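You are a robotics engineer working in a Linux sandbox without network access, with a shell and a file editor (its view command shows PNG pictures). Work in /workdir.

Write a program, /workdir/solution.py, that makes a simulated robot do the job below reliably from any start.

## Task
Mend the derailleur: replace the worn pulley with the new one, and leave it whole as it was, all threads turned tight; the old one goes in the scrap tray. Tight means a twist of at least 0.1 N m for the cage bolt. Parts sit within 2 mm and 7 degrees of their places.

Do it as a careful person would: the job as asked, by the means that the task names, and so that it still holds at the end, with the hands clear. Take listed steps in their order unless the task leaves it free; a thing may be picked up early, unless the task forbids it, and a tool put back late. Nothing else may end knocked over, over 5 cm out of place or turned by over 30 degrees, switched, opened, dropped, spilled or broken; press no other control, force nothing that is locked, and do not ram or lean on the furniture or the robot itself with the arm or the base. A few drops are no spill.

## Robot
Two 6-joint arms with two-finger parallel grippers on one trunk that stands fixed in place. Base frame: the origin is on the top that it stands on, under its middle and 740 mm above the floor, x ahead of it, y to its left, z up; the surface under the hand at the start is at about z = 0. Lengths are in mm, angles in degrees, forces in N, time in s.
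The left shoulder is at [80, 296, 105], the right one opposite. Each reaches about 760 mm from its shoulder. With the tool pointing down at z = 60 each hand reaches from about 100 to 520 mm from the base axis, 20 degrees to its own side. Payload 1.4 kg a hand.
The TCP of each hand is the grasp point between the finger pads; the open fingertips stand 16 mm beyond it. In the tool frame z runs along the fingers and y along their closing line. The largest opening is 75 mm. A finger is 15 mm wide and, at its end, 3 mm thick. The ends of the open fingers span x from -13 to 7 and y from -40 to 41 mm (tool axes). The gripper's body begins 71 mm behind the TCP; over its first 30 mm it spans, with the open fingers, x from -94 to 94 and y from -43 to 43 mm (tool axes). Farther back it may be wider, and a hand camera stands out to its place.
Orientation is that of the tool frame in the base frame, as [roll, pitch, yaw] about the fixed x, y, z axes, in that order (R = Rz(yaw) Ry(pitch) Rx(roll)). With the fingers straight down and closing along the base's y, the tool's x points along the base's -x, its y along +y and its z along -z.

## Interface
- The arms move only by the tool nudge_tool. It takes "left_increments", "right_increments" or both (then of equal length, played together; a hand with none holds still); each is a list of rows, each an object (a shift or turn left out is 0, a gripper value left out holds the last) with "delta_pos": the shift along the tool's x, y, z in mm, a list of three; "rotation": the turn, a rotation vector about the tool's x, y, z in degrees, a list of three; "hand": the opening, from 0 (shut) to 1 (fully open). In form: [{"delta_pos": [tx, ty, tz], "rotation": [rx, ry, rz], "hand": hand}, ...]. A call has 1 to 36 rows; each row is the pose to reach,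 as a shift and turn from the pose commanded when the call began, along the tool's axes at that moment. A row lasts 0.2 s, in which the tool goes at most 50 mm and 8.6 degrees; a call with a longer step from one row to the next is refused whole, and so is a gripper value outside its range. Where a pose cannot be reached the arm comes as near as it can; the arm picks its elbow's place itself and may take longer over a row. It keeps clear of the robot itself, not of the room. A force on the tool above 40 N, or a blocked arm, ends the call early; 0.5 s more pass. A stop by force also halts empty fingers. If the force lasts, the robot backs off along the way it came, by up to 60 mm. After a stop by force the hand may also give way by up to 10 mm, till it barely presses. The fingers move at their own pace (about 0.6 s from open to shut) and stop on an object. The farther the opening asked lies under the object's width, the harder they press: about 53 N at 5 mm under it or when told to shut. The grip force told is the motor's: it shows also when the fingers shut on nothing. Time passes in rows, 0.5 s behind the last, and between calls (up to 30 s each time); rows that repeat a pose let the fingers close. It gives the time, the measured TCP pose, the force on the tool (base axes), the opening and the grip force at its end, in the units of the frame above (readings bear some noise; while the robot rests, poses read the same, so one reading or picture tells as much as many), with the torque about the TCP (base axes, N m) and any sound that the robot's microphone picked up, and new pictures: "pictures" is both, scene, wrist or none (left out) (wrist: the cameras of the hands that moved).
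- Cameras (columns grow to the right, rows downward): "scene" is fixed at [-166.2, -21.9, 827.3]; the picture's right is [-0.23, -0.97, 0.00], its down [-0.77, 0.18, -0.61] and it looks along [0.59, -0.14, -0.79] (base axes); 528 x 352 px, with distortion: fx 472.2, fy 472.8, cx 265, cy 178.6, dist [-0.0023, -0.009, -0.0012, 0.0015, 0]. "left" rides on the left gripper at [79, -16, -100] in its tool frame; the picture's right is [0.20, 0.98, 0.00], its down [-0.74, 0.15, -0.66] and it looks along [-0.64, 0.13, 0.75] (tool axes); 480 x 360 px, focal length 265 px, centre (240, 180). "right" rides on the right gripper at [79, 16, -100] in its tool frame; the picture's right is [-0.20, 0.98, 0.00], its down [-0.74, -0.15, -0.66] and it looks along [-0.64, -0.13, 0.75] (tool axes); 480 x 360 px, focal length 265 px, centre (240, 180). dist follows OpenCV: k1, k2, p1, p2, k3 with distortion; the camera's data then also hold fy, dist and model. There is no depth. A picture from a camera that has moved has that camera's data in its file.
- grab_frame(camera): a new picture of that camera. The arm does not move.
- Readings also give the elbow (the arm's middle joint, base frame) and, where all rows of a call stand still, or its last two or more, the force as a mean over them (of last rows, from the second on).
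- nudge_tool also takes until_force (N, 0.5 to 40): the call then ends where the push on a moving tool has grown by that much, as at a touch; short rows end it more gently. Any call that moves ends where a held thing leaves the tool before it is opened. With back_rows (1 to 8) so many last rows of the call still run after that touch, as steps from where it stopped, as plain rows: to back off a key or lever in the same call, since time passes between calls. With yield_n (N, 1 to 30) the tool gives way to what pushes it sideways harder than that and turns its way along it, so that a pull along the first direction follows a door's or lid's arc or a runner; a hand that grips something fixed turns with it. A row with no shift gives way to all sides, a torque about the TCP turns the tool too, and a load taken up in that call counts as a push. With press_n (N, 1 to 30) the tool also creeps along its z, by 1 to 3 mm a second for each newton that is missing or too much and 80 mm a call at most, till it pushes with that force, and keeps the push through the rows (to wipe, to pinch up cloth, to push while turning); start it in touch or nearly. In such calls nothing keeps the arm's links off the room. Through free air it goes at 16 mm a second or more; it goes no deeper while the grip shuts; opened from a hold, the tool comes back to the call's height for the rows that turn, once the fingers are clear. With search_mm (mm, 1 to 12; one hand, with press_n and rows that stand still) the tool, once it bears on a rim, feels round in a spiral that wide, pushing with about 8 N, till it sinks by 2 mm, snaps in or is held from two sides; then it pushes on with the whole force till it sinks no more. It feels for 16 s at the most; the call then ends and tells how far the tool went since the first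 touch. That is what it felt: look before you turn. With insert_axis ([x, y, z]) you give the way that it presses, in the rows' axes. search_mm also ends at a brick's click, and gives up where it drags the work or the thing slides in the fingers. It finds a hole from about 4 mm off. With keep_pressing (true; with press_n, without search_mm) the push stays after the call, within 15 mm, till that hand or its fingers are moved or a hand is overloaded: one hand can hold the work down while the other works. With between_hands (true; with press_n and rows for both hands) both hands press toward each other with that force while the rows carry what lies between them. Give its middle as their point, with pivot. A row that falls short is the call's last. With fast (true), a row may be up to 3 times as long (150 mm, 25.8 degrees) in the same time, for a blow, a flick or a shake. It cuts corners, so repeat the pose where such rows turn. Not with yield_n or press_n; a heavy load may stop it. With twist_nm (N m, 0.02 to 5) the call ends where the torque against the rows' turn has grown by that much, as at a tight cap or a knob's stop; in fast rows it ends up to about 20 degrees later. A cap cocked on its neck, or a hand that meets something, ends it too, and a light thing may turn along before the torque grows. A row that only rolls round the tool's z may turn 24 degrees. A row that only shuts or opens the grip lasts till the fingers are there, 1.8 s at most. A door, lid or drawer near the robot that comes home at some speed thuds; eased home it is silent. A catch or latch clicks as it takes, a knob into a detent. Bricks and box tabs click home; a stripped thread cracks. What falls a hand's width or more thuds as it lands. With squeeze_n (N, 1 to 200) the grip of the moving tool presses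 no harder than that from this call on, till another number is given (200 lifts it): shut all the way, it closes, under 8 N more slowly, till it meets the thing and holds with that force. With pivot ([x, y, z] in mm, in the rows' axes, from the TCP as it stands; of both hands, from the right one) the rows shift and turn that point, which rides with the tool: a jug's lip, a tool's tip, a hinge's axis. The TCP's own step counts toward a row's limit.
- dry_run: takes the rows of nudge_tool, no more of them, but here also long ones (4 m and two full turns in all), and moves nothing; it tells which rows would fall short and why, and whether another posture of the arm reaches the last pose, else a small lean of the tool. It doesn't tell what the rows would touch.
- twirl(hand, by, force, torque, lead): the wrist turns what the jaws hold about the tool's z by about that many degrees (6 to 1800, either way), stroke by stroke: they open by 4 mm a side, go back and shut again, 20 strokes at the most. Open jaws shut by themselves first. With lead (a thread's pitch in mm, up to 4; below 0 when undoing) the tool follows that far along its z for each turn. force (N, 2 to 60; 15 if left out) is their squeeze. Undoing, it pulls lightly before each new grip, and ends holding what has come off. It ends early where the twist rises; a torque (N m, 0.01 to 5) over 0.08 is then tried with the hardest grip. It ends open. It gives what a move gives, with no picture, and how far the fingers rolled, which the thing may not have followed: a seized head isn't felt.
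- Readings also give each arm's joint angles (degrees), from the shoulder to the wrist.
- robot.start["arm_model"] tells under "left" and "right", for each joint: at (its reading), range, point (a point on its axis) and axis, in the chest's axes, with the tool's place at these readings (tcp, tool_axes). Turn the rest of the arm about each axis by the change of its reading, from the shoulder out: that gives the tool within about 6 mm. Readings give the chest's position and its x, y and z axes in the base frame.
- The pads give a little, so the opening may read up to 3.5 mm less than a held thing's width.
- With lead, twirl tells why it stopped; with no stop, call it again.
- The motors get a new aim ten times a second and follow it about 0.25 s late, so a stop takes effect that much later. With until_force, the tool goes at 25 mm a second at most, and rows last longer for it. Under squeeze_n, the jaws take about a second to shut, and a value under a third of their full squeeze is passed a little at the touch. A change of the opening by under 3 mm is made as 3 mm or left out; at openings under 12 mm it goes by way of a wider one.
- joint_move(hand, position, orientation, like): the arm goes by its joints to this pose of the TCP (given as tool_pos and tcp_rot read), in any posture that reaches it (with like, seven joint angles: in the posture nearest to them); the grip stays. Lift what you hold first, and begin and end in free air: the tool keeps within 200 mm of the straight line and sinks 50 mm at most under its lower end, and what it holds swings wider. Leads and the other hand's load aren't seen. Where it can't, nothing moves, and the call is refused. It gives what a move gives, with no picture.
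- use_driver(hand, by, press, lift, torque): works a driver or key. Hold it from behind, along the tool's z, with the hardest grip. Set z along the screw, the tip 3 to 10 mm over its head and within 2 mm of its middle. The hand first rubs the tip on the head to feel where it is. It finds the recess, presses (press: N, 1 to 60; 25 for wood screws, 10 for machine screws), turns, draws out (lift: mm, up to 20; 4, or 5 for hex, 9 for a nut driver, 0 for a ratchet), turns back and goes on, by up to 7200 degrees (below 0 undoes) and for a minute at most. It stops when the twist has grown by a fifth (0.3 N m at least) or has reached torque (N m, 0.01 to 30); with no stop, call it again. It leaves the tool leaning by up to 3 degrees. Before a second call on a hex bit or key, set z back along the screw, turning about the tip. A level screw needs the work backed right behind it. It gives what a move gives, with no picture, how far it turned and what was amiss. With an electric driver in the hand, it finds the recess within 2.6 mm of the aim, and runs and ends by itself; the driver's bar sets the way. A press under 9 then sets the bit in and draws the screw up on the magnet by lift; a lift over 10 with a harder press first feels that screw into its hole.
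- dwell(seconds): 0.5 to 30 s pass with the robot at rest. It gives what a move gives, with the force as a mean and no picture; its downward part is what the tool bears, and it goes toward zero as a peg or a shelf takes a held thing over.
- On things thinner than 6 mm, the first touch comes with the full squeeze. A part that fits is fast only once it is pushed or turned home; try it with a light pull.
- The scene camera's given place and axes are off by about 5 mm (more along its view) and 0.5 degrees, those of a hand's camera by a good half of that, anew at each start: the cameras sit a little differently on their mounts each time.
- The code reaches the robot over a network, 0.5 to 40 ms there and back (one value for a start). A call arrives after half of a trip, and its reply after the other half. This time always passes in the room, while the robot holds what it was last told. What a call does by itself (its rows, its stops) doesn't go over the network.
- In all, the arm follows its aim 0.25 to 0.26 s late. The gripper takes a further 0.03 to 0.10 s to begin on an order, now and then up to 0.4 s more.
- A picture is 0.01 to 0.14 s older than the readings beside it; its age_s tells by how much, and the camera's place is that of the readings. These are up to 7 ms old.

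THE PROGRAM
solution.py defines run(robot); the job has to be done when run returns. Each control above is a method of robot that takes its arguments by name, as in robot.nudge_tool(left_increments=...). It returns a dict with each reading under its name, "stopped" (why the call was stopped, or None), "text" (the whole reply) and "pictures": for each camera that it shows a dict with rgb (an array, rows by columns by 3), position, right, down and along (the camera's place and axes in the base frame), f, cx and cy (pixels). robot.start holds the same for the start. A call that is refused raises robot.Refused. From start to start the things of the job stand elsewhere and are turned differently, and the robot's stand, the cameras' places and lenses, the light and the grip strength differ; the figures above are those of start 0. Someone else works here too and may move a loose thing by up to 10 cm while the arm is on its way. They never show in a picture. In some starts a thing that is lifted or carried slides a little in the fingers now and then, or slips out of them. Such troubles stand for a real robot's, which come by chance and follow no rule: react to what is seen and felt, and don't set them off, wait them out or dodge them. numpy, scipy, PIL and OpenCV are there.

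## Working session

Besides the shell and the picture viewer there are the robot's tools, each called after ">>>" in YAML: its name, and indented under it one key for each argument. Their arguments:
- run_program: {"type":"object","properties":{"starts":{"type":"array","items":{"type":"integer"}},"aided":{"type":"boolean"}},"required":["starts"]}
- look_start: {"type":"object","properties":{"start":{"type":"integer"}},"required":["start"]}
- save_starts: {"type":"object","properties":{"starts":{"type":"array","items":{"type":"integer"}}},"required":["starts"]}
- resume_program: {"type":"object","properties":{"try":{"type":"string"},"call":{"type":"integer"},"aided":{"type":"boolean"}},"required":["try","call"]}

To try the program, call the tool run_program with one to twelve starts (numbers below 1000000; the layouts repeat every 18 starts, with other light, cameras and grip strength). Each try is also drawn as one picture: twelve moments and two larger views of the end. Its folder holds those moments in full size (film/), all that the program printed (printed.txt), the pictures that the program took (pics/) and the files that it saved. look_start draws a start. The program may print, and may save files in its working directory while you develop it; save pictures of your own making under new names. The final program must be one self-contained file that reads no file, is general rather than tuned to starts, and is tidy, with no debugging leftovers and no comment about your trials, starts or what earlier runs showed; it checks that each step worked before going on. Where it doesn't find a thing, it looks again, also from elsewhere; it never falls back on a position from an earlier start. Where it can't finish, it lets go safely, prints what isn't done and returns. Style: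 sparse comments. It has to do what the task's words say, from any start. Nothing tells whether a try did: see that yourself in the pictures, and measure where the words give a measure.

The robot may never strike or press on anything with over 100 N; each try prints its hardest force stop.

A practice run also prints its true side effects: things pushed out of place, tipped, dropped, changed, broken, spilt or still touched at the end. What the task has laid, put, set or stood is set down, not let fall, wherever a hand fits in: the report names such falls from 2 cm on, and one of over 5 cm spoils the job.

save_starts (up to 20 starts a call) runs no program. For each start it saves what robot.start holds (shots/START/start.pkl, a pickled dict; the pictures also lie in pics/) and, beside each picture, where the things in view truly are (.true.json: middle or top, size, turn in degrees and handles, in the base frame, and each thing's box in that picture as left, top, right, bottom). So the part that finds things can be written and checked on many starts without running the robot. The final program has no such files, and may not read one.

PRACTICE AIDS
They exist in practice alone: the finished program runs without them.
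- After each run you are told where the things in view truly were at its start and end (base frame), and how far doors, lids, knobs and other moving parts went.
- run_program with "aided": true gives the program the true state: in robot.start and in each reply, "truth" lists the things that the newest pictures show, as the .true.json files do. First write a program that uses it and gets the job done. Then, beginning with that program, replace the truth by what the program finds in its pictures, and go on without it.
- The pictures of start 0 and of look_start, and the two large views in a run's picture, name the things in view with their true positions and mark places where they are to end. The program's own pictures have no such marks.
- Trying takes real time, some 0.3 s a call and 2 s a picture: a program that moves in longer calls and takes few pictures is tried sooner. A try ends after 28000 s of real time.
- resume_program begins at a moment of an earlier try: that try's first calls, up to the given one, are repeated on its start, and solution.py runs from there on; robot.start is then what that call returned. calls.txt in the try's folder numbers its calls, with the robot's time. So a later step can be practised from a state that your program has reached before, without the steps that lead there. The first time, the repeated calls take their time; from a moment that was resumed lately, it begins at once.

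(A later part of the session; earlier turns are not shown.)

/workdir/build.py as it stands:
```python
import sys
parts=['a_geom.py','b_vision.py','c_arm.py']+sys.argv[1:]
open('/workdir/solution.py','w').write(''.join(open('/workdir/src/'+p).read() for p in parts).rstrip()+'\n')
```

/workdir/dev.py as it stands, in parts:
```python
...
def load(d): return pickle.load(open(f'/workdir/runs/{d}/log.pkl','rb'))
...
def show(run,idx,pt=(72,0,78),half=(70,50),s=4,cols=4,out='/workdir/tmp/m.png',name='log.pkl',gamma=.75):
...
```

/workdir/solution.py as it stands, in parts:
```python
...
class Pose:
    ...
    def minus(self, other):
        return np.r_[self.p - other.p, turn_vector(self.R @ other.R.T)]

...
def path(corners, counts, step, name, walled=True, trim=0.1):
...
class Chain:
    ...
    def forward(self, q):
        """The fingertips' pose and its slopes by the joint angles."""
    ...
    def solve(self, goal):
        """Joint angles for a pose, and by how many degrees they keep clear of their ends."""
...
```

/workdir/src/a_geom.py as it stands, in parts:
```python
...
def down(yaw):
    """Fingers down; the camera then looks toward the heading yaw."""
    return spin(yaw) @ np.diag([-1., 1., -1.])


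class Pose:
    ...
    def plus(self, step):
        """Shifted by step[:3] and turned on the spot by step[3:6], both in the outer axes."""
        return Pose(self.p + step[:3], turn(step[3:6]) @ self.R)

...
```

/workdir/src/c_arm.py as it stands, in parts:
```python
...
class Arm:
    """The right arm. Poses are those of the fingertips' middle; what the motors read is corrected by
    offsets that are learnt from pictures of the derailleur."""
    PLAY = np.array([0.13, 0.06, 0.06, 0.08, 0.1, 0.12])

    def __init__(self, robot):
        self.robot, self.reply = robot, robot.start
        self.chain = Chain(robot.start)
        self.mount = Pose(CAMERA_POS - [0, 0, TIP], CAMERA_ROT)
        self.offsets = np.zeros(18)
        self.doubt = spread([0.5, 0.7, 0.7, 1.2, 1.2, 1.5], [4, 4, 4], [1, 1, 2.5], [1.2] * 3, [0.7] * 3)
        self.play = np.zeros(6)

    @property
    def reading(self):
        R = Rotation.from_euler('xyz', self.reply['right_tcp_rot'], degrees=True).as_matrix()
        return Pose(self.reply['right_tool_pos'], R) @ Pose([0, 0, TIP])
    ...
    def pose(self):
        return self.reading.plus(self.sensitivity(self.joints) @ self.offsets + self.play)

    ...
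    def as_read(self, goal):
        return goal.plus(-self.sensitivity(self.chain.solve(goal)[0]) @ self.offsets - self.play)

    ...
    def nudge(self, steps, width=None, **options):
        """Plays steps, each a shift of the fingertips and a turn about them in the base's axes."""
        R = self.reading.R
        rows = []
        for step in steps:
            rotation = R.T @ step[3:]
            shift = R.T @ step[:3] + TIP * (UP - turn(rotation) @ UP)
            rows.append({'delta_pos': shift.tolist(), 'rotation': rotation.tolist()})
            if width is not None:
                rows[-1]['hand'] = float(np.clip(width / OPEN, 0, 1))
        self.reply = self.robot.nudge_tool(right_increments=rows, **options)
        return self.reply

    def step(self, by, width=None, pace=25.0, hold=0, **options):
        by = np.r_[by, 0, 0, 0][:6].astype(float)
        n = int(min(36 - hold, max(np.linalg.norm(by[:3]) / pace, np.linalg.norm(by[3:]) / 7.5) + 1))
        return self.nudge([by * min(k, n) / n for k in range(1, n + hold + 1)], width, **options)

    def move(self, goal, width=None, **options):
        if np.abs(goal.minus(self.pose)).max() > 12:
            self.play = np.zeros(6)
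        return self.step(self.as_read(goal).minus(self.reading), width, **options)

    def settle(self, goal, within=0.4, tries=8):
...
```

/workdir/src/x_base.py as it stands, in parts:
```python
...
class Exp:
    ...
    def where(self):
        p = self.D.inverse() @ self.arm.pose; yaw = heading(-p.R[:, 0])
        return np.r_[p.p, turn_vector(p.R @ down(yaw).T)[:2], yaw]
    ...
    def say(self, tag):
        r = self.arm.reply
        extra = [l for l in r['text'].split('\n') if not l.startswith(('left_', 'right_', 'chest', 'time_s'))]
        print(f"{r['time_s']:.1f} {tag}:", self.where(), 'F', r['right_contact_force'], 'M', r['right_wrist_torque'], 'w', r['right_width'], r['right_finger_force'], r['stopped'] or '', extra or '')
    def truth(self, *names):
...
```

```bash
cd /workdir; sed -i 's/if not l.startswith((.left_., .right_., .chest., .time_s.))/if not l.startswith(("left_", "right_", "chest", "time_s", "right joints", "stopped"))/' src/x_base.py; sed -i "s/r\['stopped'\] or ''/(r['stopped'] or '')[:70]/" src/x_base.py; grep -v "0.71 0.71\|back:\|open:\|look" runs/006_start1/printed.txt | sed 's/\["right joints.*//' | cut -c1-150; python3 -c "
from dev import *
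show('006_start1',[1,2,3,4,5,6,7,8],cols=4,half=(50,40),s=4)"
```

```text
239.0 up: [ 71.6   -0.01  82.97  -1.57   2.11 151.39] F [-0.9, -0.5, -0.6] M [0.05, -0.01, 0.01] w 19.8 0.0  
   bolt 1 (22, array([0.01, 0.04, 3.24]))
   bolt 1 (24, array([-0.03, -0.04,  3.62]))
250.1 down: [ 72.14  -0.18  80.95   0.04  -0.08 -55.45] F [-0.2, 0.0, -0.1] M [0.01, -0.03, -0.01] w 19.8 0.0  
251.9 grip: [ 72.48  -0.16  81.05   0.15  -0.25 -55.15] F [1.2, 0.5, 0.3] M [-0.04, -0.01, -0.01] w 6.1 43.5  
255.6 rolled: [ 72.68  -0.14  81.31   0.58  -0.28 154.44] F [1.1, 0.8, 0.2] M [0.02, 0.05, -0.04] w 6.1 43.2  
   truth cage bolt [-0.71  0.71 75.  ] -45.0 0 [68.0, 81.0]
   truth cage bolt [71.42  0.71 78.  ] 80.0 0 [72.0, 85.0]
   bolt 1 (24, array([-0.02, -0.04,  3.97]))
262.0 down: [ 71.8    0.76  81.57   0.24   0.01 -55.03] F [-0.7, 1.1, -0.4] M [-0.07, 0.03, 0.02] w 20.2 0.1  
263.7 grip: [ 72.33   0.55  81.47   0.21  -0.14 -55.23] F [0.1, 0.1, 0.9] M [-0.01, 0.02, 0.03] w 7.0 40.6  
267.4 rolled: [ 72.94  -0.2   81.97   0.34  -0.38 154.26] F [0.4, -1.2, 0.8] M [0.05, 0.07, -0.01] w 7.0 40.1  
   truth cage bolt [-0.71  0.71 75.  ] -45.0 0 [68.0, 81.0]
   truth cage bolt [71.42  0.71 79.  ] -72.0 0 [72.0, 85.0]
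   bolt 1 (23, array([-0.02, -0.02,  4.59]))
277.4 down: [ 72.68   0.19  80.96  -0.06  -0.09 -55.16] F [0.3, 0.8, 0.9] M [0.02, 0.03, 0.0] w 20.2 0.0  
279.1 grip: [ 72.08   0.67  79.26   0.19   0.07 -54.66] F [0.5, 0.1, -0.3] M [-0.04, 0.03, 0.0] w 12.2 28.4  
282.9 rolled: [ 72.95  -0.39  79.75   0.18  -0.07 154.74] F [0.4, 0.3, 0.4] M [-0.02, 0.03, -0.04] w 12.2 29.0  
   truth cage bolt [-0.71  0.71 75.  ] -45.0 0 [68.0, 81.0]
   truth cage bolt [71.42  0.71 79.  ] 135.0 0 [73.0, 86.0]
   bolt 1 (24, array([-0.03, -0.04,  4.89]))
289.3 down: [ 73.11   0.4   82.24   0.06  -0.2  -55.39] F [-1.1, -0.1, 0.5] M [-0.04, 0.0, 0.01] w 20.2 0.0  
290.8 grip: [ 72.22  -0.62  80.84  -0.24  -0.28 -54.99] F [-0.4, 0.5, -0.3] M [0.02, 0.0, -0.03] w 12.2 29.6  
294.5 rolled: [ 71.26   0.9   83.33   0.62  -0.2  154.51] F [0.5, -0.3, 1.4] M [0.04, 0.03, -0.01] w 6.1 36.9  
   truth cage bolt [-0.71  0.71 75.  ] -45.0 0 [68.0, 81.0]
   truth cage bolt [71.42  0.71 79.  ] -41.0 0 [73.0, 86.0]
   bolt 1 (23, array([0.22, 0.06, 5.35]))
306.6 down: [ 71.73   0.21  80.82   0.07  -0.09 -54.93] F [0.7, 0.1, 0.3] M [-0.01, 0.0, 0.03] w 20.2 0.0  
308.1 grip: [ 71.94   0.    80.82   0.07  -0.09 -55.03] F [0.0, -0.4, -1.0] M [0.01, 0.02, 0.0] w 12.2 28.2  
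311.9 rolled: [ 72.37   0.29  80.9    0.23  -0.39 154.67] F [0.5, -0.1, 0.7] M [0.02, 0.05, 0.0] w 12.2 29.0  
   truth cage bolt [-0.71  0.71 75.  ] -45.0 0 [68.0, 81.0]
   truth cage bolt [71.42  0.71 80.  ] 169.0 3 [73.0, 87.0]
   bolt 1 (20, array([0.2 , 0.05, 4.94]))
318.5 down: [ 72.07   0.33  81.4    0.17   0.17 -55.08] F [-2.3, 0.8, -0.8] M [0.0, -0.05, 0.01] w 20.2 0.0  
320.0 grip: [ 71.69   0.6   80.8    0.15   0.03 -55.08] F [0.5, 0.2, 0.2] M [0.02, 0.08, 0.0] w 12.2 26.4  
323.7 rolled: [ 71.84   0.86  81.09   0.34  -0.02 154.71] F [-1.1, -0.5, -0.5] M [-0.02, -0.03, -0.01] w 12.2 26.4  
   truth cage bolt [-0.71  0.71 75.  ] -45.0 0 [68.0, 81.0]
   truth cage bolt [71.42  0.71 80.  ] 6.0 1 [73.0, 86.0]
   bolt 1 (21, array([0.2 , 0.07, 4.96]))
335.8 down: [ 71.14  -0.11  79.67  -0.07   0.05 -55.09] F [0.5, 0.3, 0.0] M [0.02, 0.03, 0.0] w 20.2 0.1  
337.3 grip: [ 71.66   0.12  80.46  -0.02  -0.04 -55.09] F [-0.4, 0.3, 0.5] M [0.04, -0.01, -0.02] w 12.2 29.2  
341.1 rolled: [ 71.16   0.79  79.96   0.17   0.39 154.61] F [1.3, 0.4, 0.6] M [0.03, -0.01, -0.02] w 12.2 29.6  
   truth cage bolt [-0.71  0.71 75.  ] -45.0 0 [68.0, 81.0]
   truth cage bolt [71.42  0.71 80.  ] -145.0 1 [73.0, 86.0]
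   bolt 1 (20, array([0.12, 0.03, 5.55]))
353.0 down: [ 73.21   1.2   84.2    0.41  -0.33 -55.01] F [-0.6, 0.9, -0.2] M [0.0, -0.01, 0.01] w 20.2 0.1  
354.7 grip: [ 71.58   0.15  82.62  -0.05   0.2  -55.11] F [-0.8, -0.4, -0.7] M [-0.01, 0.0, -0.01] w 7.0 42.7  
358.4 rolled: [ 72.44   0.29  82.6    0.03   0.14 154.69] F [0.8, 1.2, 1.8] M [0.01, 0.03, 0.0] w 7.0 43.4  
   truth cage bolt [-0.71  0.71 75.  ] -45.0 0 [68.0, 81.0]
   truth cage bolt [71.42  0.71 80.  ] 65.0 0 [73.0, 86.0]
```

View /workdir/tmp/m.png

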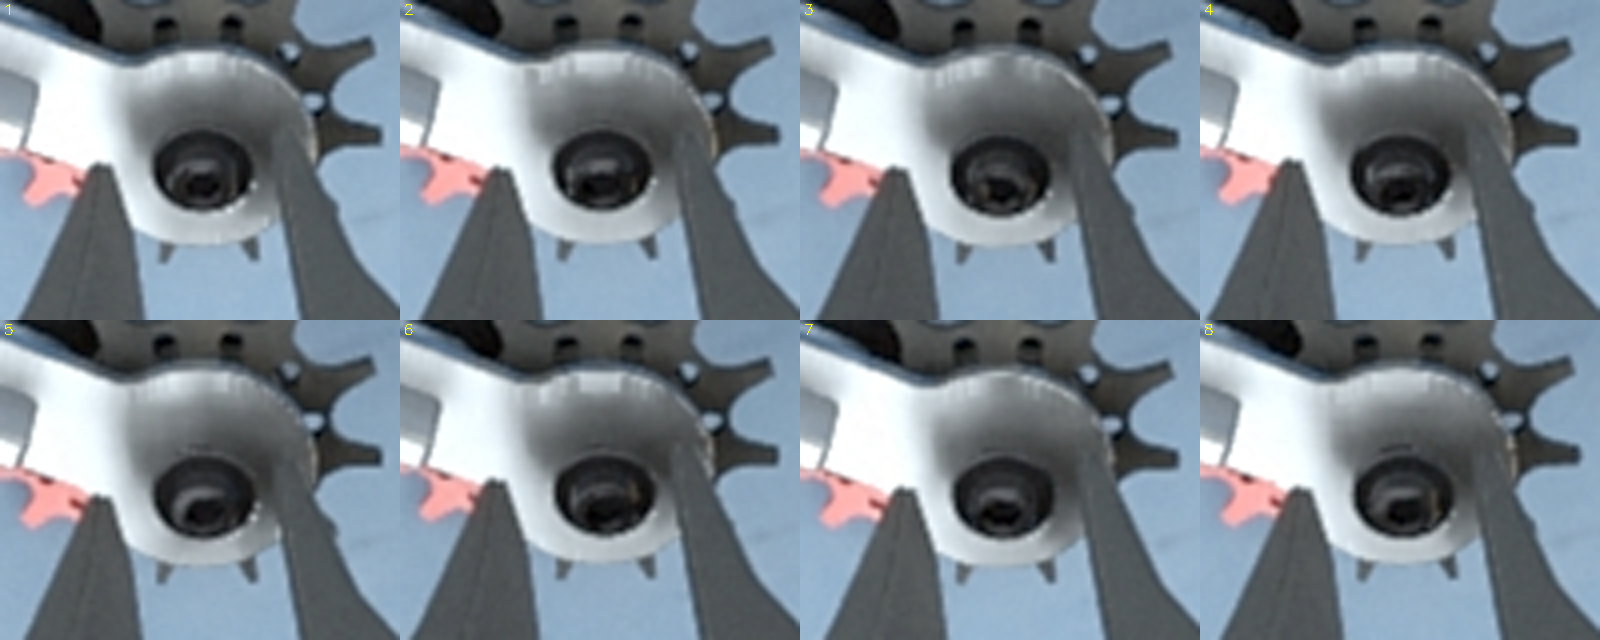

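```bash
cd /workdir; cat > tmp/fr.py <<'EOF'
import sys; sys.path.insert(0,'/workdir')
from dev import *
from solution import *
for st in (1,3):
    L=load(f'004_start{st}'); ch=Chain(L[0]); prev=None; rows=[]
    for r in L[1:]:
        cmd=Pose(*r['cmd'])@Pose([0,0,16]); rd=Pose(r['right_tool_pos'],Rot.from_euler('xyz',r['right_tcp_rot'],degrees=True).as_matrix())@Pose([0,0,16])
        q=np.array(r['right_joint angles'])[Chain.JOINTS]; J=ch.forward(q)[1]; e=np.linalg.solve(J,rd.minus(cmd))
        if prev is not None: rows.append(np.r_[q-e-prev,e])
        prev=q-e
    rows=np.array(rows)
    if st==1: print(rows[:30,6:].T); print(rows[:30,:6].T)
    big=rows[37:]
    for j in range(6):
        up=big[:,j]>1;dn=big[:,j]<-1
        print(st,j,'up',big[up,6+j].mean().round(2),big[up,6+j].std().round(2),'down',big[dn,6+j].mean().round(2),big[dn,6+j].std().round(2))
print(J)
EOF
python3 tmp/fr.py
```

```text
[[-0.07 -0.05 -0.11 -0.19  0.   -0.01 -0.08 -0.1  -0.14 -0.16 -0.14 -0.14 -0.14 -0.2  -0.31 -0.28 -0.21 -0.08 -0.13 -0.07  0.05 -0.01 -0.01 -0.04 -0.02  0.03  0.01 -0.04  0.05  0.03]
 [ 0.25  0.11 -0.09 -0.23 -0.22 -0.15 -0.01  0.15  0.31  0.42  0.38  0.31  0.28  0.25  0.21  0.26  0.31  0.32  0.35  0.38  0.32  0.27  0.29  0.27  0.28  0.24  0.22  0.24  0.2   0.11]
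 [ 0.03  0.21  0.38  0.23  0.16  0.03 -0.01 -0.22 -0.43 -0.26 -0.19 -0.07 -0.01 -0.08 -0.03 -0.07 -0.16 -0.18 -0.29 -0.3  -0.11  0.05  0.18  0.34  0.29  0.18  0.05 -0.13 -0.2   0.15]
 [ 0.07  0.02 -0.04  0.05  0.02 -0.02 -0.02  0.04  0.09  0.2   0.18  0.13  0.1   0.2   0.19  0.16  0.2   0.21  0.18  0.27  0.16  0.05 -0.1  -0.24 -0.2  -0.17 -0.02  0.15  0.16 -0.01]
 [-0.27 -0.27 -0.25 -0.22 -0.2  -0.18 -0.2  -0.2  -0.2  -0.27 -0.18 -0.18 -0.18 -0.18 -0.18 -0.28 -0.28 -0.28 -0.26 -0.28 -0.18 -0.18 -0.18 -0.18 -0.18 -0.26 -0.26 -0.26 -0.24 -0.26]
 [-0.17 -0.15 -0.11 -0.09  0.   -0.01 -0.08 -0.1  -0.14 -0.16 -0.14 -0.14 -0.14 -0.2  -0.31 -0.28 -0.21 -0.08 -0.03  0.03  0.05 -0.01 -0.01  0.06  0.08  0.02  0.01 -0.04  0.05  0.03]]
[[-0.06 -0.02 -0.05 -0.02  0.01  0.01 -0.03  0.02  0.04  0.12  0.08  0.11  0.1   0.16  0.11 -0.13 -0.07 -0.13 -0.15 -0.07 -0.02 -0.04  0.    0.03 -0.02  0.05 -0.09  0.05  0.02  0.02]
 [ 0.18  0.14  0.21  0.24  0.09 -0.07 -0.14 -0.16 -0.16 -0.31  0.04  0.17  0.02  0.04  0.03 -0.05 -0.15 -0.02 -0.03 -0.12  0.06  0.14 -0.02 -0.08 -0.    0.03  0.02 -0.02  0.04 -0.02]
 [-0.27 -0.18 -0.27 -0.25 -0.23  0.13  0.24  0.22  0.21  0.33 -0.07 -0.12 -0.06 -0.04 -0.05  0.04  0.09  0.02  0.11  0.11 -0.19 -0.15 -0.14 -0.16 -0.25  0.11  0.13  0.18  0.17  0.14]
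 [ 0.11  0.15  0.06  0.01  0.03  0.03 -0.09 -0.06 -0.05 -0.11  0.02  0.05  0.03 -0.    0.01  0.03 -0.04 -0.    0.02 -0.09  0.11  0.21  0.15  0.14  0.15 -0.12 -0.15 -0.17 -0.12 -0.12]
 [ 0.1  -0.   -0.02 -0.04 -0.02 -0.02  0.02  0.    0.    0.08 -0.1   0.    0.    0.   -0.    0.1   0.    0.   -0.02  0.02 -0.1  -0.   -0.    0.   -0.    0.08 -0.   -0.   -0.02  0.02]
 [ 0.04 -0.02 -0.15 -0.02  0.01  0.01 -0.03  0.02  0.04  0.12 -0.02  0.11  0.2   0.06  0.11 -0.03 -0.08 -0.13 -0.15 -0.17  0.08 -0.04  0.1  -0.17 -0.02  0.15  0.01 -0.05  0.02  0.02]]
1 0 up -0.15 0.14 down 0.06 0.13
1 1 up -0.41 0.13 down 0.19 0.17
1 2 up -0.1 0.19 down 0.43 0.26
1 3 up -0.12 0.27 down 0.1 0.13
1 4 up -0.12 0.09 down 0.14 0.11
1 5 up -0.2 0.19 down 0.15 0.19
3 0 up -0.06 0.15 down 0.2 0.09
3 1 up -0.27 0.18 down 0.12 0.12
3 2 up -0.09 0.21 down 0.19 0.29
3 3 up -0.07 0.2 down 0.1 0.13
3 4 up -0.18 0.12 down 0.25 0.13
3 5 up -0.14 0.19 down 0.23 0.17
[[ 0.46  0.1  -4.5  -4.38  0.06 -0.69]
 [ 5.79  0.01 -0.24 -0.23 -3.17 -0.33]
 [-0.   -5.41 -5.29 -0.89  0.76 -0.09]
 [ 0.   -0.05 -0.05 -0.05 -0.99  0.14]
 [ 0.    1.    1.    1.   -0.05 -0.01]
 [ 1.    0.   -0.   -0.   -0.14 -0.99]]
```

```bash
cd /workdir/src; python3 - <<'EOF'
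s=open('c_arm.py').read()
s=s.replace('''    PLAY = np.array([0.13, 0.06, 0.06, 0.08, 0.1, 0.12])
''','''    PLAY = np.array([0.13, 0.06, 0.06, 0.08, 0.1, 0.12])
    FRICTION = np.array([0.12, 0.27, 0.27, 0.11, 0.17, 0.17])
''')
s=s.replace('''        self.play = np.zeros(6)

    @property
    def reading''','''        self.play = np.zeros(6)
        self.lag = np.zeros(6)

    @property
    def reading''')
s=s.replace('''        self.reply = self.robot.nudge_tool(right_increments=rows, **options)
        return self.reply
''','''        before, q = self.reading, self.joints
        ahead = self.chain.forward(q)[1] @ self.lag
        self.reply = self.robot.nudge_tool(right_increments=rows, **options)
        slopes = self.chain.forward(self.joints)[1]
        travel = self.joints - q
        if self.reply['stopped'] or 'press_n' in options or self.fell_short():
            self.lag = np.zeros(6)
        else:
            self.lag = np.linalg.solve(slopes, before.plus(ahead).plus(steps[-1]).minus(self.reading))
            self.lag += np.where(abs(travel) > 0.8, 0.3 * (self.FRICTION * np.sign(travel) - self.lag), 0)
        return self.reply

    def fell_short(self):
        return 'out of reach' in self.reply['text']
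''')
s=s.replace('''        return self.step(self.as_read(goal).minus(self.reading), width, **options)
''','''        aim = self.as_read(goal)
        q, now = self.chain.solve(aim)[0], self.joints
        slopes, slopes_now = self.chain.forward(q)[1], self.chain.forward(now)[1]
        miss = aim.minus(self.reading)
        travel = np.linalg.solve(slopes, miss) if abs(miss).max() < 15 else q - now
        share = np.clip(abs(travel) / self.SOFT, 0, 1)
        lag = share * self.GAIN * self.FRICTION * np.sign(travel) + (1 - share) * self.lag
        return self.step(aim.plus(slopes @ lag).minus(self.reading.plus(slopes_now @ self.lag)), width, **options)
''')
s=s.replace("    FRICTION =","    GAIN, SOFT = 1.0, 0.15\n    FRICTION =")
open('c_arm.py','w').write(s)
EOF
cat > x3.py <<'EOF'

def run(robot):
    import time
    a = Arm(robot); rng = np.random.default_rng(0)
    c = np.array([366, -250, 112.])
    a.move(Pose(c, down(0)))
    for name, gain, soft, pace in (('none', 0, 1e-6, 25), ('comp', 1, 0.15, 25), ('comp slow', 1, 0.15, 2), ('soft', 1, 0.4, 2), ('half', 0.6, 0.3, 2), ('integ', 1, 100, 2)):
        a.GAIN, a.SOFT = gain, soft; E = []; t = time.time()
        for k in range(10):
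            g = Pose(c + rng.uniform(-7, 7, 3), down(0)); e = []
            for i in range(4):
                a.move(g, pace=pace); e.append(a.pose.minus(g))
            E.append(e)
        E = np.array(E); print(name, 'real', round(time.time() - t))
        print(np.sqrt((E ** 2).mean(0)))
    a.GAIN, a.SOFT = 0, 1e-6
    for amp in (1.5, 3):
        E = []
        for k in range(10):
            g = Pose(c + rng.uniform(-7, 7, 3), down(0)); a.move(g)
            d = a.chain.forward(a.joints)[1] @ (a.FRICTION * [1, 1, -1, 1, 1, 1])
            a.nudge([d * amp * (1 - i / 18) * (1 if i // 2 % 2 else -1) for i in range(18)] + [0 * d]); e = [a.pose.minus(g)]
            a.step(np.zeros(6), hold=10); e.append(a.pose.minus(g)); E.append(e)
        E = np.array(E); print('dither', amp); print(E.mean(0)); print(E.std(0))
EOF
cd ..; python3 build.py x_base.py x3.py
```

```text
(no output)
```

>>> run_program:
  starts: [1,8]

```text
start 1: the program ran to its end; ended at 371 s after 301 calls; force stops 0; side effects: none; picture: runs/007_start1/film.png
truly, at the start (base frame, mm): guide pulley middle [341.0, -203.0, 67.0], turned -45.0 degrees; new pulley middle [360.0, -281.0, 5.0], turned -11.0 degrees; cage plate middle [366.0, -228.0, 80.0], turned -45.0 degrees; cage bolt middle [341.0, -202.0, 75.0], turned -45.0 degrees; cage bolt middle [392.0, -253.0, 75.0], turned -45.0 degrees; worn pulley middle [392.0, -254.0, 67.0], turned -45.0 degrees; scrap tray top [225.0, -30.0, 4.0], turned -45.0 degrees; derailleur parts board middle [564.0, -419.0, 26.0], turned -66.0 degrees; hex driver middle [629.0, -467.0, 84.0], turned -66.0 degrees; scrap tray middle [225.0, -30.0, 13.0], turned -45.0 degrees; derailleur leaflet middle [567.0, 33.0, 133.0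], turned -36.0 degrees
truly, at the end (base frame, mm): guide pulley middle [341.0, -203.0, 67.0], turned -45.0 degrees; new pulley middle [360.0, -281.0, 5.0], turned -11.0 degrees; cage plate middle [366.0, -228.0, 80.0], turned -45.0 degrees; cage bolt middle [341.0, -202.0, 75.0], turned -45.0 degrees; cage bolt middle [392.0, -253.0, 75.0], turned -45.0 degrees; worn pulley middle [392.0, -254.0, 67.0], turned -45.0 degrees; scrap tray top [225.0, -30.0, 4.0], turned -45.0 degrees; derailleur parts board middle [564.0, -419.0, 26.0], turned -66.0 degrees; scrap tray middle [225.0, -30.0, 13.0], turned -45.0 degrees; hex driver middle [629.0, -467.0, 84.0], turned -66.0 degrees; derailleur leaflet middle [567.0, 33.0, 133.0], turned -36.0 degrees
none real 15
[[0.91 0.78 1.39 0.14 0.23 0.09]
 [0.8  0.63 1.18 0.14 0.25 0.09]
 [0.77 0.62 1.19 0.14 0.24 0.09]
 [0.76 0.62 1.19 0.14 0.24 0.09]]
comp real 17
[[1.21 0.72 0.86 0.15 0.21 0.1 ]
 [0.67 0.71 0.46 0.05 0.18 0.1 ]
 [0.72 0.82 0.51 0.06 0.17 0.08]
 [0.82 0.65 0.37 0.17 0.22 0.18]]
comp slow real 22
[[0.7  0.37 0.96 0.11 0.17 0.12]
 [0.86 0.7  0.76 0.09 0.18 0.15]
 [0.51 0.65 0.71 0.07 0.17 0.18]
 [0.77 0.51 0.69 0.08 0.23 0.16]]
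soft real 25
[[0.77 0.33 0.43 0.12 0.21 0.16]
 [0.45 0.48 0.48 0.17 0.15 0.13]
 [0.65 0.42 0.36 0.09 0.2  0.16]
 [0.56 0.41 0.56 0.17 0.21 0.11]]
half real 28
[[1.25 0.45 0.93 0.13 0.4  0.15]
 [1.11 0.28 0.9  0.12 0.42 0.12]
 [0.91 0.35 0.78 0.11 0.35 0.12]
 [0.79 0.5  0.85 0.13 0.29 0.14]]
integ real 26
[[0.68 1.51 0.9  0.08 0.35 0.15]
 [0.58 0.34 0.48 0.06 0.23 0.16]
 [0.72 0.44 0.43 0.13 0.2  0.19]
 [0.77 0.46 0.83 0.13 0.2  0.17]]
dither 1.5
[[-0.51  0.12  0.34 -0.02 -0.07  0.02]
 [-0.47  0.13  0.37 -0.02 -0.08  0.03]]
[[0.47 0.45 0.37 0.09 0.1  0.11]
 [0.45 0.42 0.38 0.09 0.1  0.12]]
dither 3
[[ 0.24  0.04  0.63  0.05 -0.14 -0.03]
 [ 0.24  0.02  0.63  0.05 -0.14 -0.03]]
[[0.27 0.31 0.66 0.1  0.12 0.13]
 [0.29 0.29 0.66 0.1  0.12 0.13]]

start 8: the program ran to its end; ended at 373 s after 301 calls; force stops 0; side effects: none; picture: runs/007_start8/film.png
truly, at the start (base frame, mm): guide pulley middle [341.0, -203.0, 67.0], turned -45.0 degrees; new pulley middle [291.0, -319.0, 5.0], turned -126.0 degrees; cage plate middle [366.0, -228.0, 80.0], turned -45.0 degrees; cage bolt middle [341.0, -202.0, 75.0], turned -45.0 degrees; cage bolt middle [392.0, -253.0, 75.0], turned -45.0 degrees; worn pulley middle [392.0, -254.0, 67.0], turned -45.0 degrees; scrap tray top [225.0, -30.0, 4.0], turned -45.0 degrees; derailleur parts board middle [585.0, -416.0, 26.0], turned -12.0 degrees; hex driver middle [662.0, -392.0, 84.0], turned -12.0 degrees; scrap tray middle [225.0, -30.0, 13.0], turned -45.0 degrees; derailleur leaflet middle [528.0, 23.0, 133.0], turned -50.0 degrees
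truly, at the end (base frame, mm): guide pulley middle [341.0, -203.0, 67.0], turned -45.0 degrees; new pulley middle [291.0, -319.0, 5.0], turned -126.0 degrees; cage plate middle [366.0, -228.0, 80.0], turned -45.0 degrees; cage bolt middle [341.0, -202.0, 75.0], turned -45.0 degrees; cage bolt middle [392.0, -253.0, 75.0], turned -45.0 degrees; worn pulley middle [392.0, -254.0, 67.0], turned -45.0 degrees; scrap tray top [225.0, -30.0, 4.0], turned -45.0 degrees; scrap tray middle [225.0, -30.0, 13.0], turned -45.0 degrees; derailleur parts board middle [585.0, -416.0, 26.0], turned -12.0 degrees; derailleur leaflet middle [528.0, 23.0, 133.0], turned -50.0 degrees; hex driver middle [662.0, -392.0, 84.0], turned -12.0 degrees
none real 16
[[1.56 0.92 1.99 0.18 0.34 0.12]
 [1.18 1.08 1.77 0.18 0.31 0.1 ]
 [1.17 0.99 1.77 0.19 0.34 0.11]
 [1.16 0.99 1.75 0.19 0.34 0.11]]
comp real 17
[[1.24 0.7  0.95 0.16 0.2  0.22]
 [0.7  0.5  0.54 0.14 0.18 0.1 ]
 [0.75 0.34 0.52 0.12 0.14 0.09]
 [0.59 0.57 0.8  0.16 0.15 0.13]]
comp slow real 20
[[1.35 1.15 1.04 0.08 0.23 0.16]
 [0.97 0.93 0.57 0.1  0.19 0.17]
 [0.49 0.98 0.51 0.15 0.16 0.17]
 [0.64 0.9  0.67 0.1  0.19 0.15]]
soft real 26
[[0.97 1.22 1.08 0.18 0.2  0.13]
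 [0.76 0.34 0.77 0.15 0.18 0.17]
 [0.63 0.52 0.6  0.14 0.14 0.09]
 [0.61 0.56 0.79 0.12 0.17 0.16]]
half real 27
[[0.96 0.92 0.54 0.12 0.22 0.13]
 [0.7  0.58 0.61 0.11 0.14 0.14]
 [0.64 0.44 0.55 0.11 0.13 0.12]
 [0.68 0.47 0.37 0.11 0.15 0.17]]
integ real 23
[[0.83 1.13 1.07 0.17 0.27 0.12]
 [0.57 0.33 0.84 0.13 0.16 0.15]
 [0.82 0.53 1.04 0.14 0.22 0.16]
 [0.67 0.53 0.86 0.16 0.19 0.16]]
dither 1.5
[[-0.31 -0.04  0.28 -0.02 -0.05  0.03]
 [-0.28 -0.1   0.27 -0.02 -0.06  0.02]]
[[0.48 0.52 0.69 0.1  0.14 0.13]
 [0.47 0.53 0.67 0.1  0.14 0.13]]
dither 3
[[ 0.39  0.02  0.18 -0.08  0.   -0.02]
 [ 0.43 -0.02  0.19 -0.08  0.01 -0.03]]
[[0.48 0.3  0.49 0.13 0.11 0.1 ]
 [0.46 0.29 0.5  0.13 0.12 0.09]]
```

```bash
cd /workdir; ls; ls src runs; cat build.py; cat src/a_geom.py
```

```text
build.py
dev.py
edges.py
mont.py
pics
runs
shots
solution.py
src
start0
tmp
runs:
002_start1
003_start0
004_start1
004_start3
005_start1
006_start1
007_start1
007_start8

src:
a_geom.py
b_vision.py
c_arm.py
x1.py
x2.py
x3.py
x_base.py
import sys
parts=['a_geom.py','b_vision.py','c_arm.py']+sys.argv[1:]
open('/workdir/solution.py','w').write(''.join(open('/workdir/src/'+p).read() for p in parts).rstrip()+'\n')
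"""Replaces a derailleur's worn pulley with the right hand, guided by its hand camera."""
import cv2
import numpy as np
from scipy.spatial.transform import Rotation

UP = np.array([0., 0., 1.])
TIP = 16.0
OPEN = 75.0
CAMERA_POS = np.array([79., 16., -100.])
CAMERA_ROT = Rotation.from_matrix(np.array(
    [[-0.2021, 0.9794, 0.0], [-0.7383, -0.1524, -0.657], [-0.6434, -0.1328, 0.7539]]).T).as_matrix()


class Trouble(Exception):
    pass


def turn(vector):
    return Rotation.from_rotvec(vector, degrees=True).as_matrix()


def turn_vector(matrix):
    return Rotation.from_matrix(matrix).as_rotvec(degrees=True)


def spin(angle):
    return turn([0, 0, angle])


def unit(v):
    return np.asarray(v, float) / (np.linalg.norm(v) + 1e-12)


def heading(v):
    return float(np.degrees(np.arctan2(v[1], v[0])))


def wrap(angle, period=360.0):
    return (angle + period / 2) % period - period / 2


def down(yaw):
    """Fingers down; the camera then looks toward the heading yaw."""
    return spin(yaw) @ np.diag([-1., 1., -1.])


class Pose:
    def __init__(self, p=(0, 0, 0), R=np.eye(3)):
        self.p, self.R = np.array(p, float), np.array(R, float)

    def __matmul__(self, other):
        return Pose(self.p + self.R @ other.p, self.R @ other.R)

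    def __call__(self, points):
        return np.asarray(points, float) @ self.R.T + self.p

    def inverse(self):
        return Pose(-self.R.T @ self.p, self.R.T)

    def plus(self, step):
        """Shifted by step[:3] and turned on the spot by step[3:6], both in the outer axes."""
        return Pose(self.p + step[:3], turn(step[3:6]) @ self.R)

    def minus(self, other):
        return np.r_[self.p - other.p, turn_vector(self.R @ other.R.T)]

    def shifted(self, by):
        return Pose(self.p + by, self.R)

    def raised(self, by):
        return Pose(self.p + UP * by, self.R)

    def at_height(self, z):
        return Pose([self.p[0], self.p[1], z], self.R)

    @property
    def tilt(self):
        return float(np.degrees(np.arccos(min(1.0, abs(self.R[2, 2])))))


# ---------------------------------------------------------------- outlines

BRIGHT, DARK = np.full(3, 1 / 3), np.full(3, -1 / 3)
STEEL_ON_BLUE = np.array([0.6, 0.3, 0.0])
BLUE_ON_TABLE = np.array([-0.8, 0.0, 0.4])
RED = np.array([0.5, -0.3, -0.3])


class Edges:
    """Points on outlines that run anticlockwise, with tangents and the colour step from outside to inside.
    A walled point is the top of a side wall, and only counts where that wall is turned away."""

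    def __init__(self, points, tangents, step, name, walled=True):
        n = len(points)
        self.points, self.tangents = np.asarray(points, float), np.asarray(tangents, float)
        self.step = np.broadcast_to(step, (n, 3))
        self.name = np.broadcast_to(np.asarray(name, object), n)
        self.walled = np.broadcast_to(walled, n)

    def fields(self):
        return self.points, self.tangents, self.step, self.name, self.walled

    def __add__(self, other):
        return Edges(*(np.concatenate(pair) for pair in zip(self.fields(), other.fields())))

    def __getitem__(self, which):
        return Edges(*(field[which] for field in self.fields()))

    def placed(self, pose):
        return Edges(pose(self.points), self.tangents @ pose.R.T, self.step, self.name, self.walled)


def join(parts):
    parts = list(parts)
    return sum(parts[1:], parts[0])


def path(corners, counts, step, name, walled=True, trim=0.1):
    corners = np.asarray(corners, float)
    points, tangents = [], []
    for a, b, n in zip(corners[:-1], corners[1:], np.broadcast_to(counts, len(corners) - 1)):
        for k in range(n):
            points.append(a + (b - a) * (trim + (1 - 2 * trim) * (k + 0.5) / n))
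            tangents.append(unit(b - a))
    return Edges(points, tangents, step, name, walled)


def arc(centre, radius, n, step, name, walled=True, span=(0, 360)):
    a = np.radians(span[0] + (span[1] - span[0]) * (np.arange(n) + 0.5) / n)
    return Edges(np.c_[np.cos(a), np.sin(a), 0 * a] * radius + centre,
                 np.c_[-np.sin(a), np.cos(a), 0 * a], step, name, walled)


def hexagon(centre, flat, n, step, name):
    a = np.radians(30 + 60 * np.arange(7))
    return path(np.c_[np.cos(a), np.sin(a), 0 * a] * flat / 0.866 + centre, n, step, name, trim=0.15)


def teeth(z, tip, tip_half, root_half, step, name):
    tooth = path([[20, -root_half, z], [tip, -tip_half, z], [tip, tip_half, z], [20, root_half, z]],
                 [2, 1, 2], step, name, trim=0.15)
    return join(tooth.placed(Pose(R=spin(k * TOOTH))) for k in range(11))


# The derailleur's frame: origin on the table under the guide pulley, x toward the other pulley.
TOOTH = 360 / 11
SPAN = 72.0
PULLEY_Z, PLATE_Z, HEAD_Z, RIB_Z = 62.0, 76.0, 81.0, 87.0
STAND = join([hexagon([x, y, 10.2], 4.4, 2, STEEL_ON_BLUE, 'screw') for x in (-38, 59.7) for y in (28.3, 91.2)]
             + [hexagon([18, 78, 47.35], 6.4, 3, BRIGHT, 'knuckle'),
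                path([[-49, 16.9, 6.6], [71.2, 16.9, 6.6], [71.2, 102.2, 6.6], [-49, 102.2, 6.6], [-49, 16.9, 6.6]],
                     14, BLUE_ON_TABLE, 'base', trim=0.03)])
STAND_COVER = [(64, (0, 0), (0, 0), 26), (60, (0, 0), (SPAN, 0), 11), (58, (-17, 14), (-17, 14), 16),
               (45, (-17, 14), (18, 78), 15), (32, (-17, 14), (18, 78), 16), (20, (18, 78), (18, 78), 13),
               (38, (18, 78), (46, 88), 5)]
# Pulleys have their origin at the foot of the bore, the plate at the middle of its top face.
GUIDE = teeth(6.65, 26.1, 1.8, 2.76, BRIGHT, 'guide')
WORN = teeth(6.5, 24.7, 0.73, 1.54, DARK, 'worn')
PLATE = join([arc([-SPAN / 2, 0, 0], 14.7, 30, BRIGHT, 'plate', span=(37, 323)),
              arc([SPAN / 2, 0, 0], 14.7, 30, BRIGHT, 'plate', span=(-143, 143)),
              path([[-20, -7.8, 0], [20, -7.8, 0]], 12, BRIGHT, 'plate', trim=0),
              path([[20, 7.8, 0], [-20, 7.8, 0]], 12, BRIGHT, 'plate', trim=0)])
PLATE_COVER = [(-1, (-36, 0), (-36, 0), 16), (-1, (36, 0), (36, 0), 16), (-1, (-36, 0), (36, 0), 9)] + [
    (z, (-11, 0), (11, 0), 3.5) for z in (4, 8, 11)]
PLATE_SEAT = Pose([SPAN / 2, 0, PLATE_Z])
FLANGE = arc([0, 0, 0.6], 6.67, 24, DARK, 'flange', walled=False)
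# The finger on the tool's +y side, shut: far root, far tip, near tip, outer tip, knee, shoulder.
FINGER = np.array([[-51.1, 1.87, -37.4], [-6.6, 0, 15.2], [5.45, 0.2, 15.95], [6.14, 2.64, 16.1],
                   [6.2, 7.45, -11.3], [6.4, 23.6, -50.3]])


def covered(points, eye, cover):
    """Which points lie behind level capsules, each given as height, two ends and radius."""
    hidden = np.zeros(len(points), bool)
    for z, a, b, radius in cover:
        t = (z - points[:, 2]) / (eye[2] - points[:, 2])
        crossing = points[:, :2] + t[:, None] * (eye[:2] - points[:, :2]) - a
        d = np.subtract(b, a)
        along = np.clip(crossing @ d / (d @ d + 1e-9), 0, 1)
        hidden |= (t > 1e-3) & (np.linalg.norm(crossing - along[:, None] * d, axis=1) < radius)
    return hidden


def moved_cover(cover, pose):
    return [(pose([*a, z])[2], pose([*a, z])[:2], pose([*b, z])[:2], r) for z, a, b, r in cover]


def finger_edges(width):
    parts = []
    for side in (-1, 1):
        corners = (FINGER + [0, width / 2, 0]) * [1, side, 1]
        corners[0] = corners[1] + 0.7 * (corners[0] - corners[1])
        far = int(width > (15 if side < 0 else 50))
        part = path(corners, [40 * far, 6 * far, 2 * (width > 8), 14, 24], DARK, 'finger', False, 0.08)
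        part.tangents = part.tangents * -side
        parts.append(part)
    return join(parts)
```

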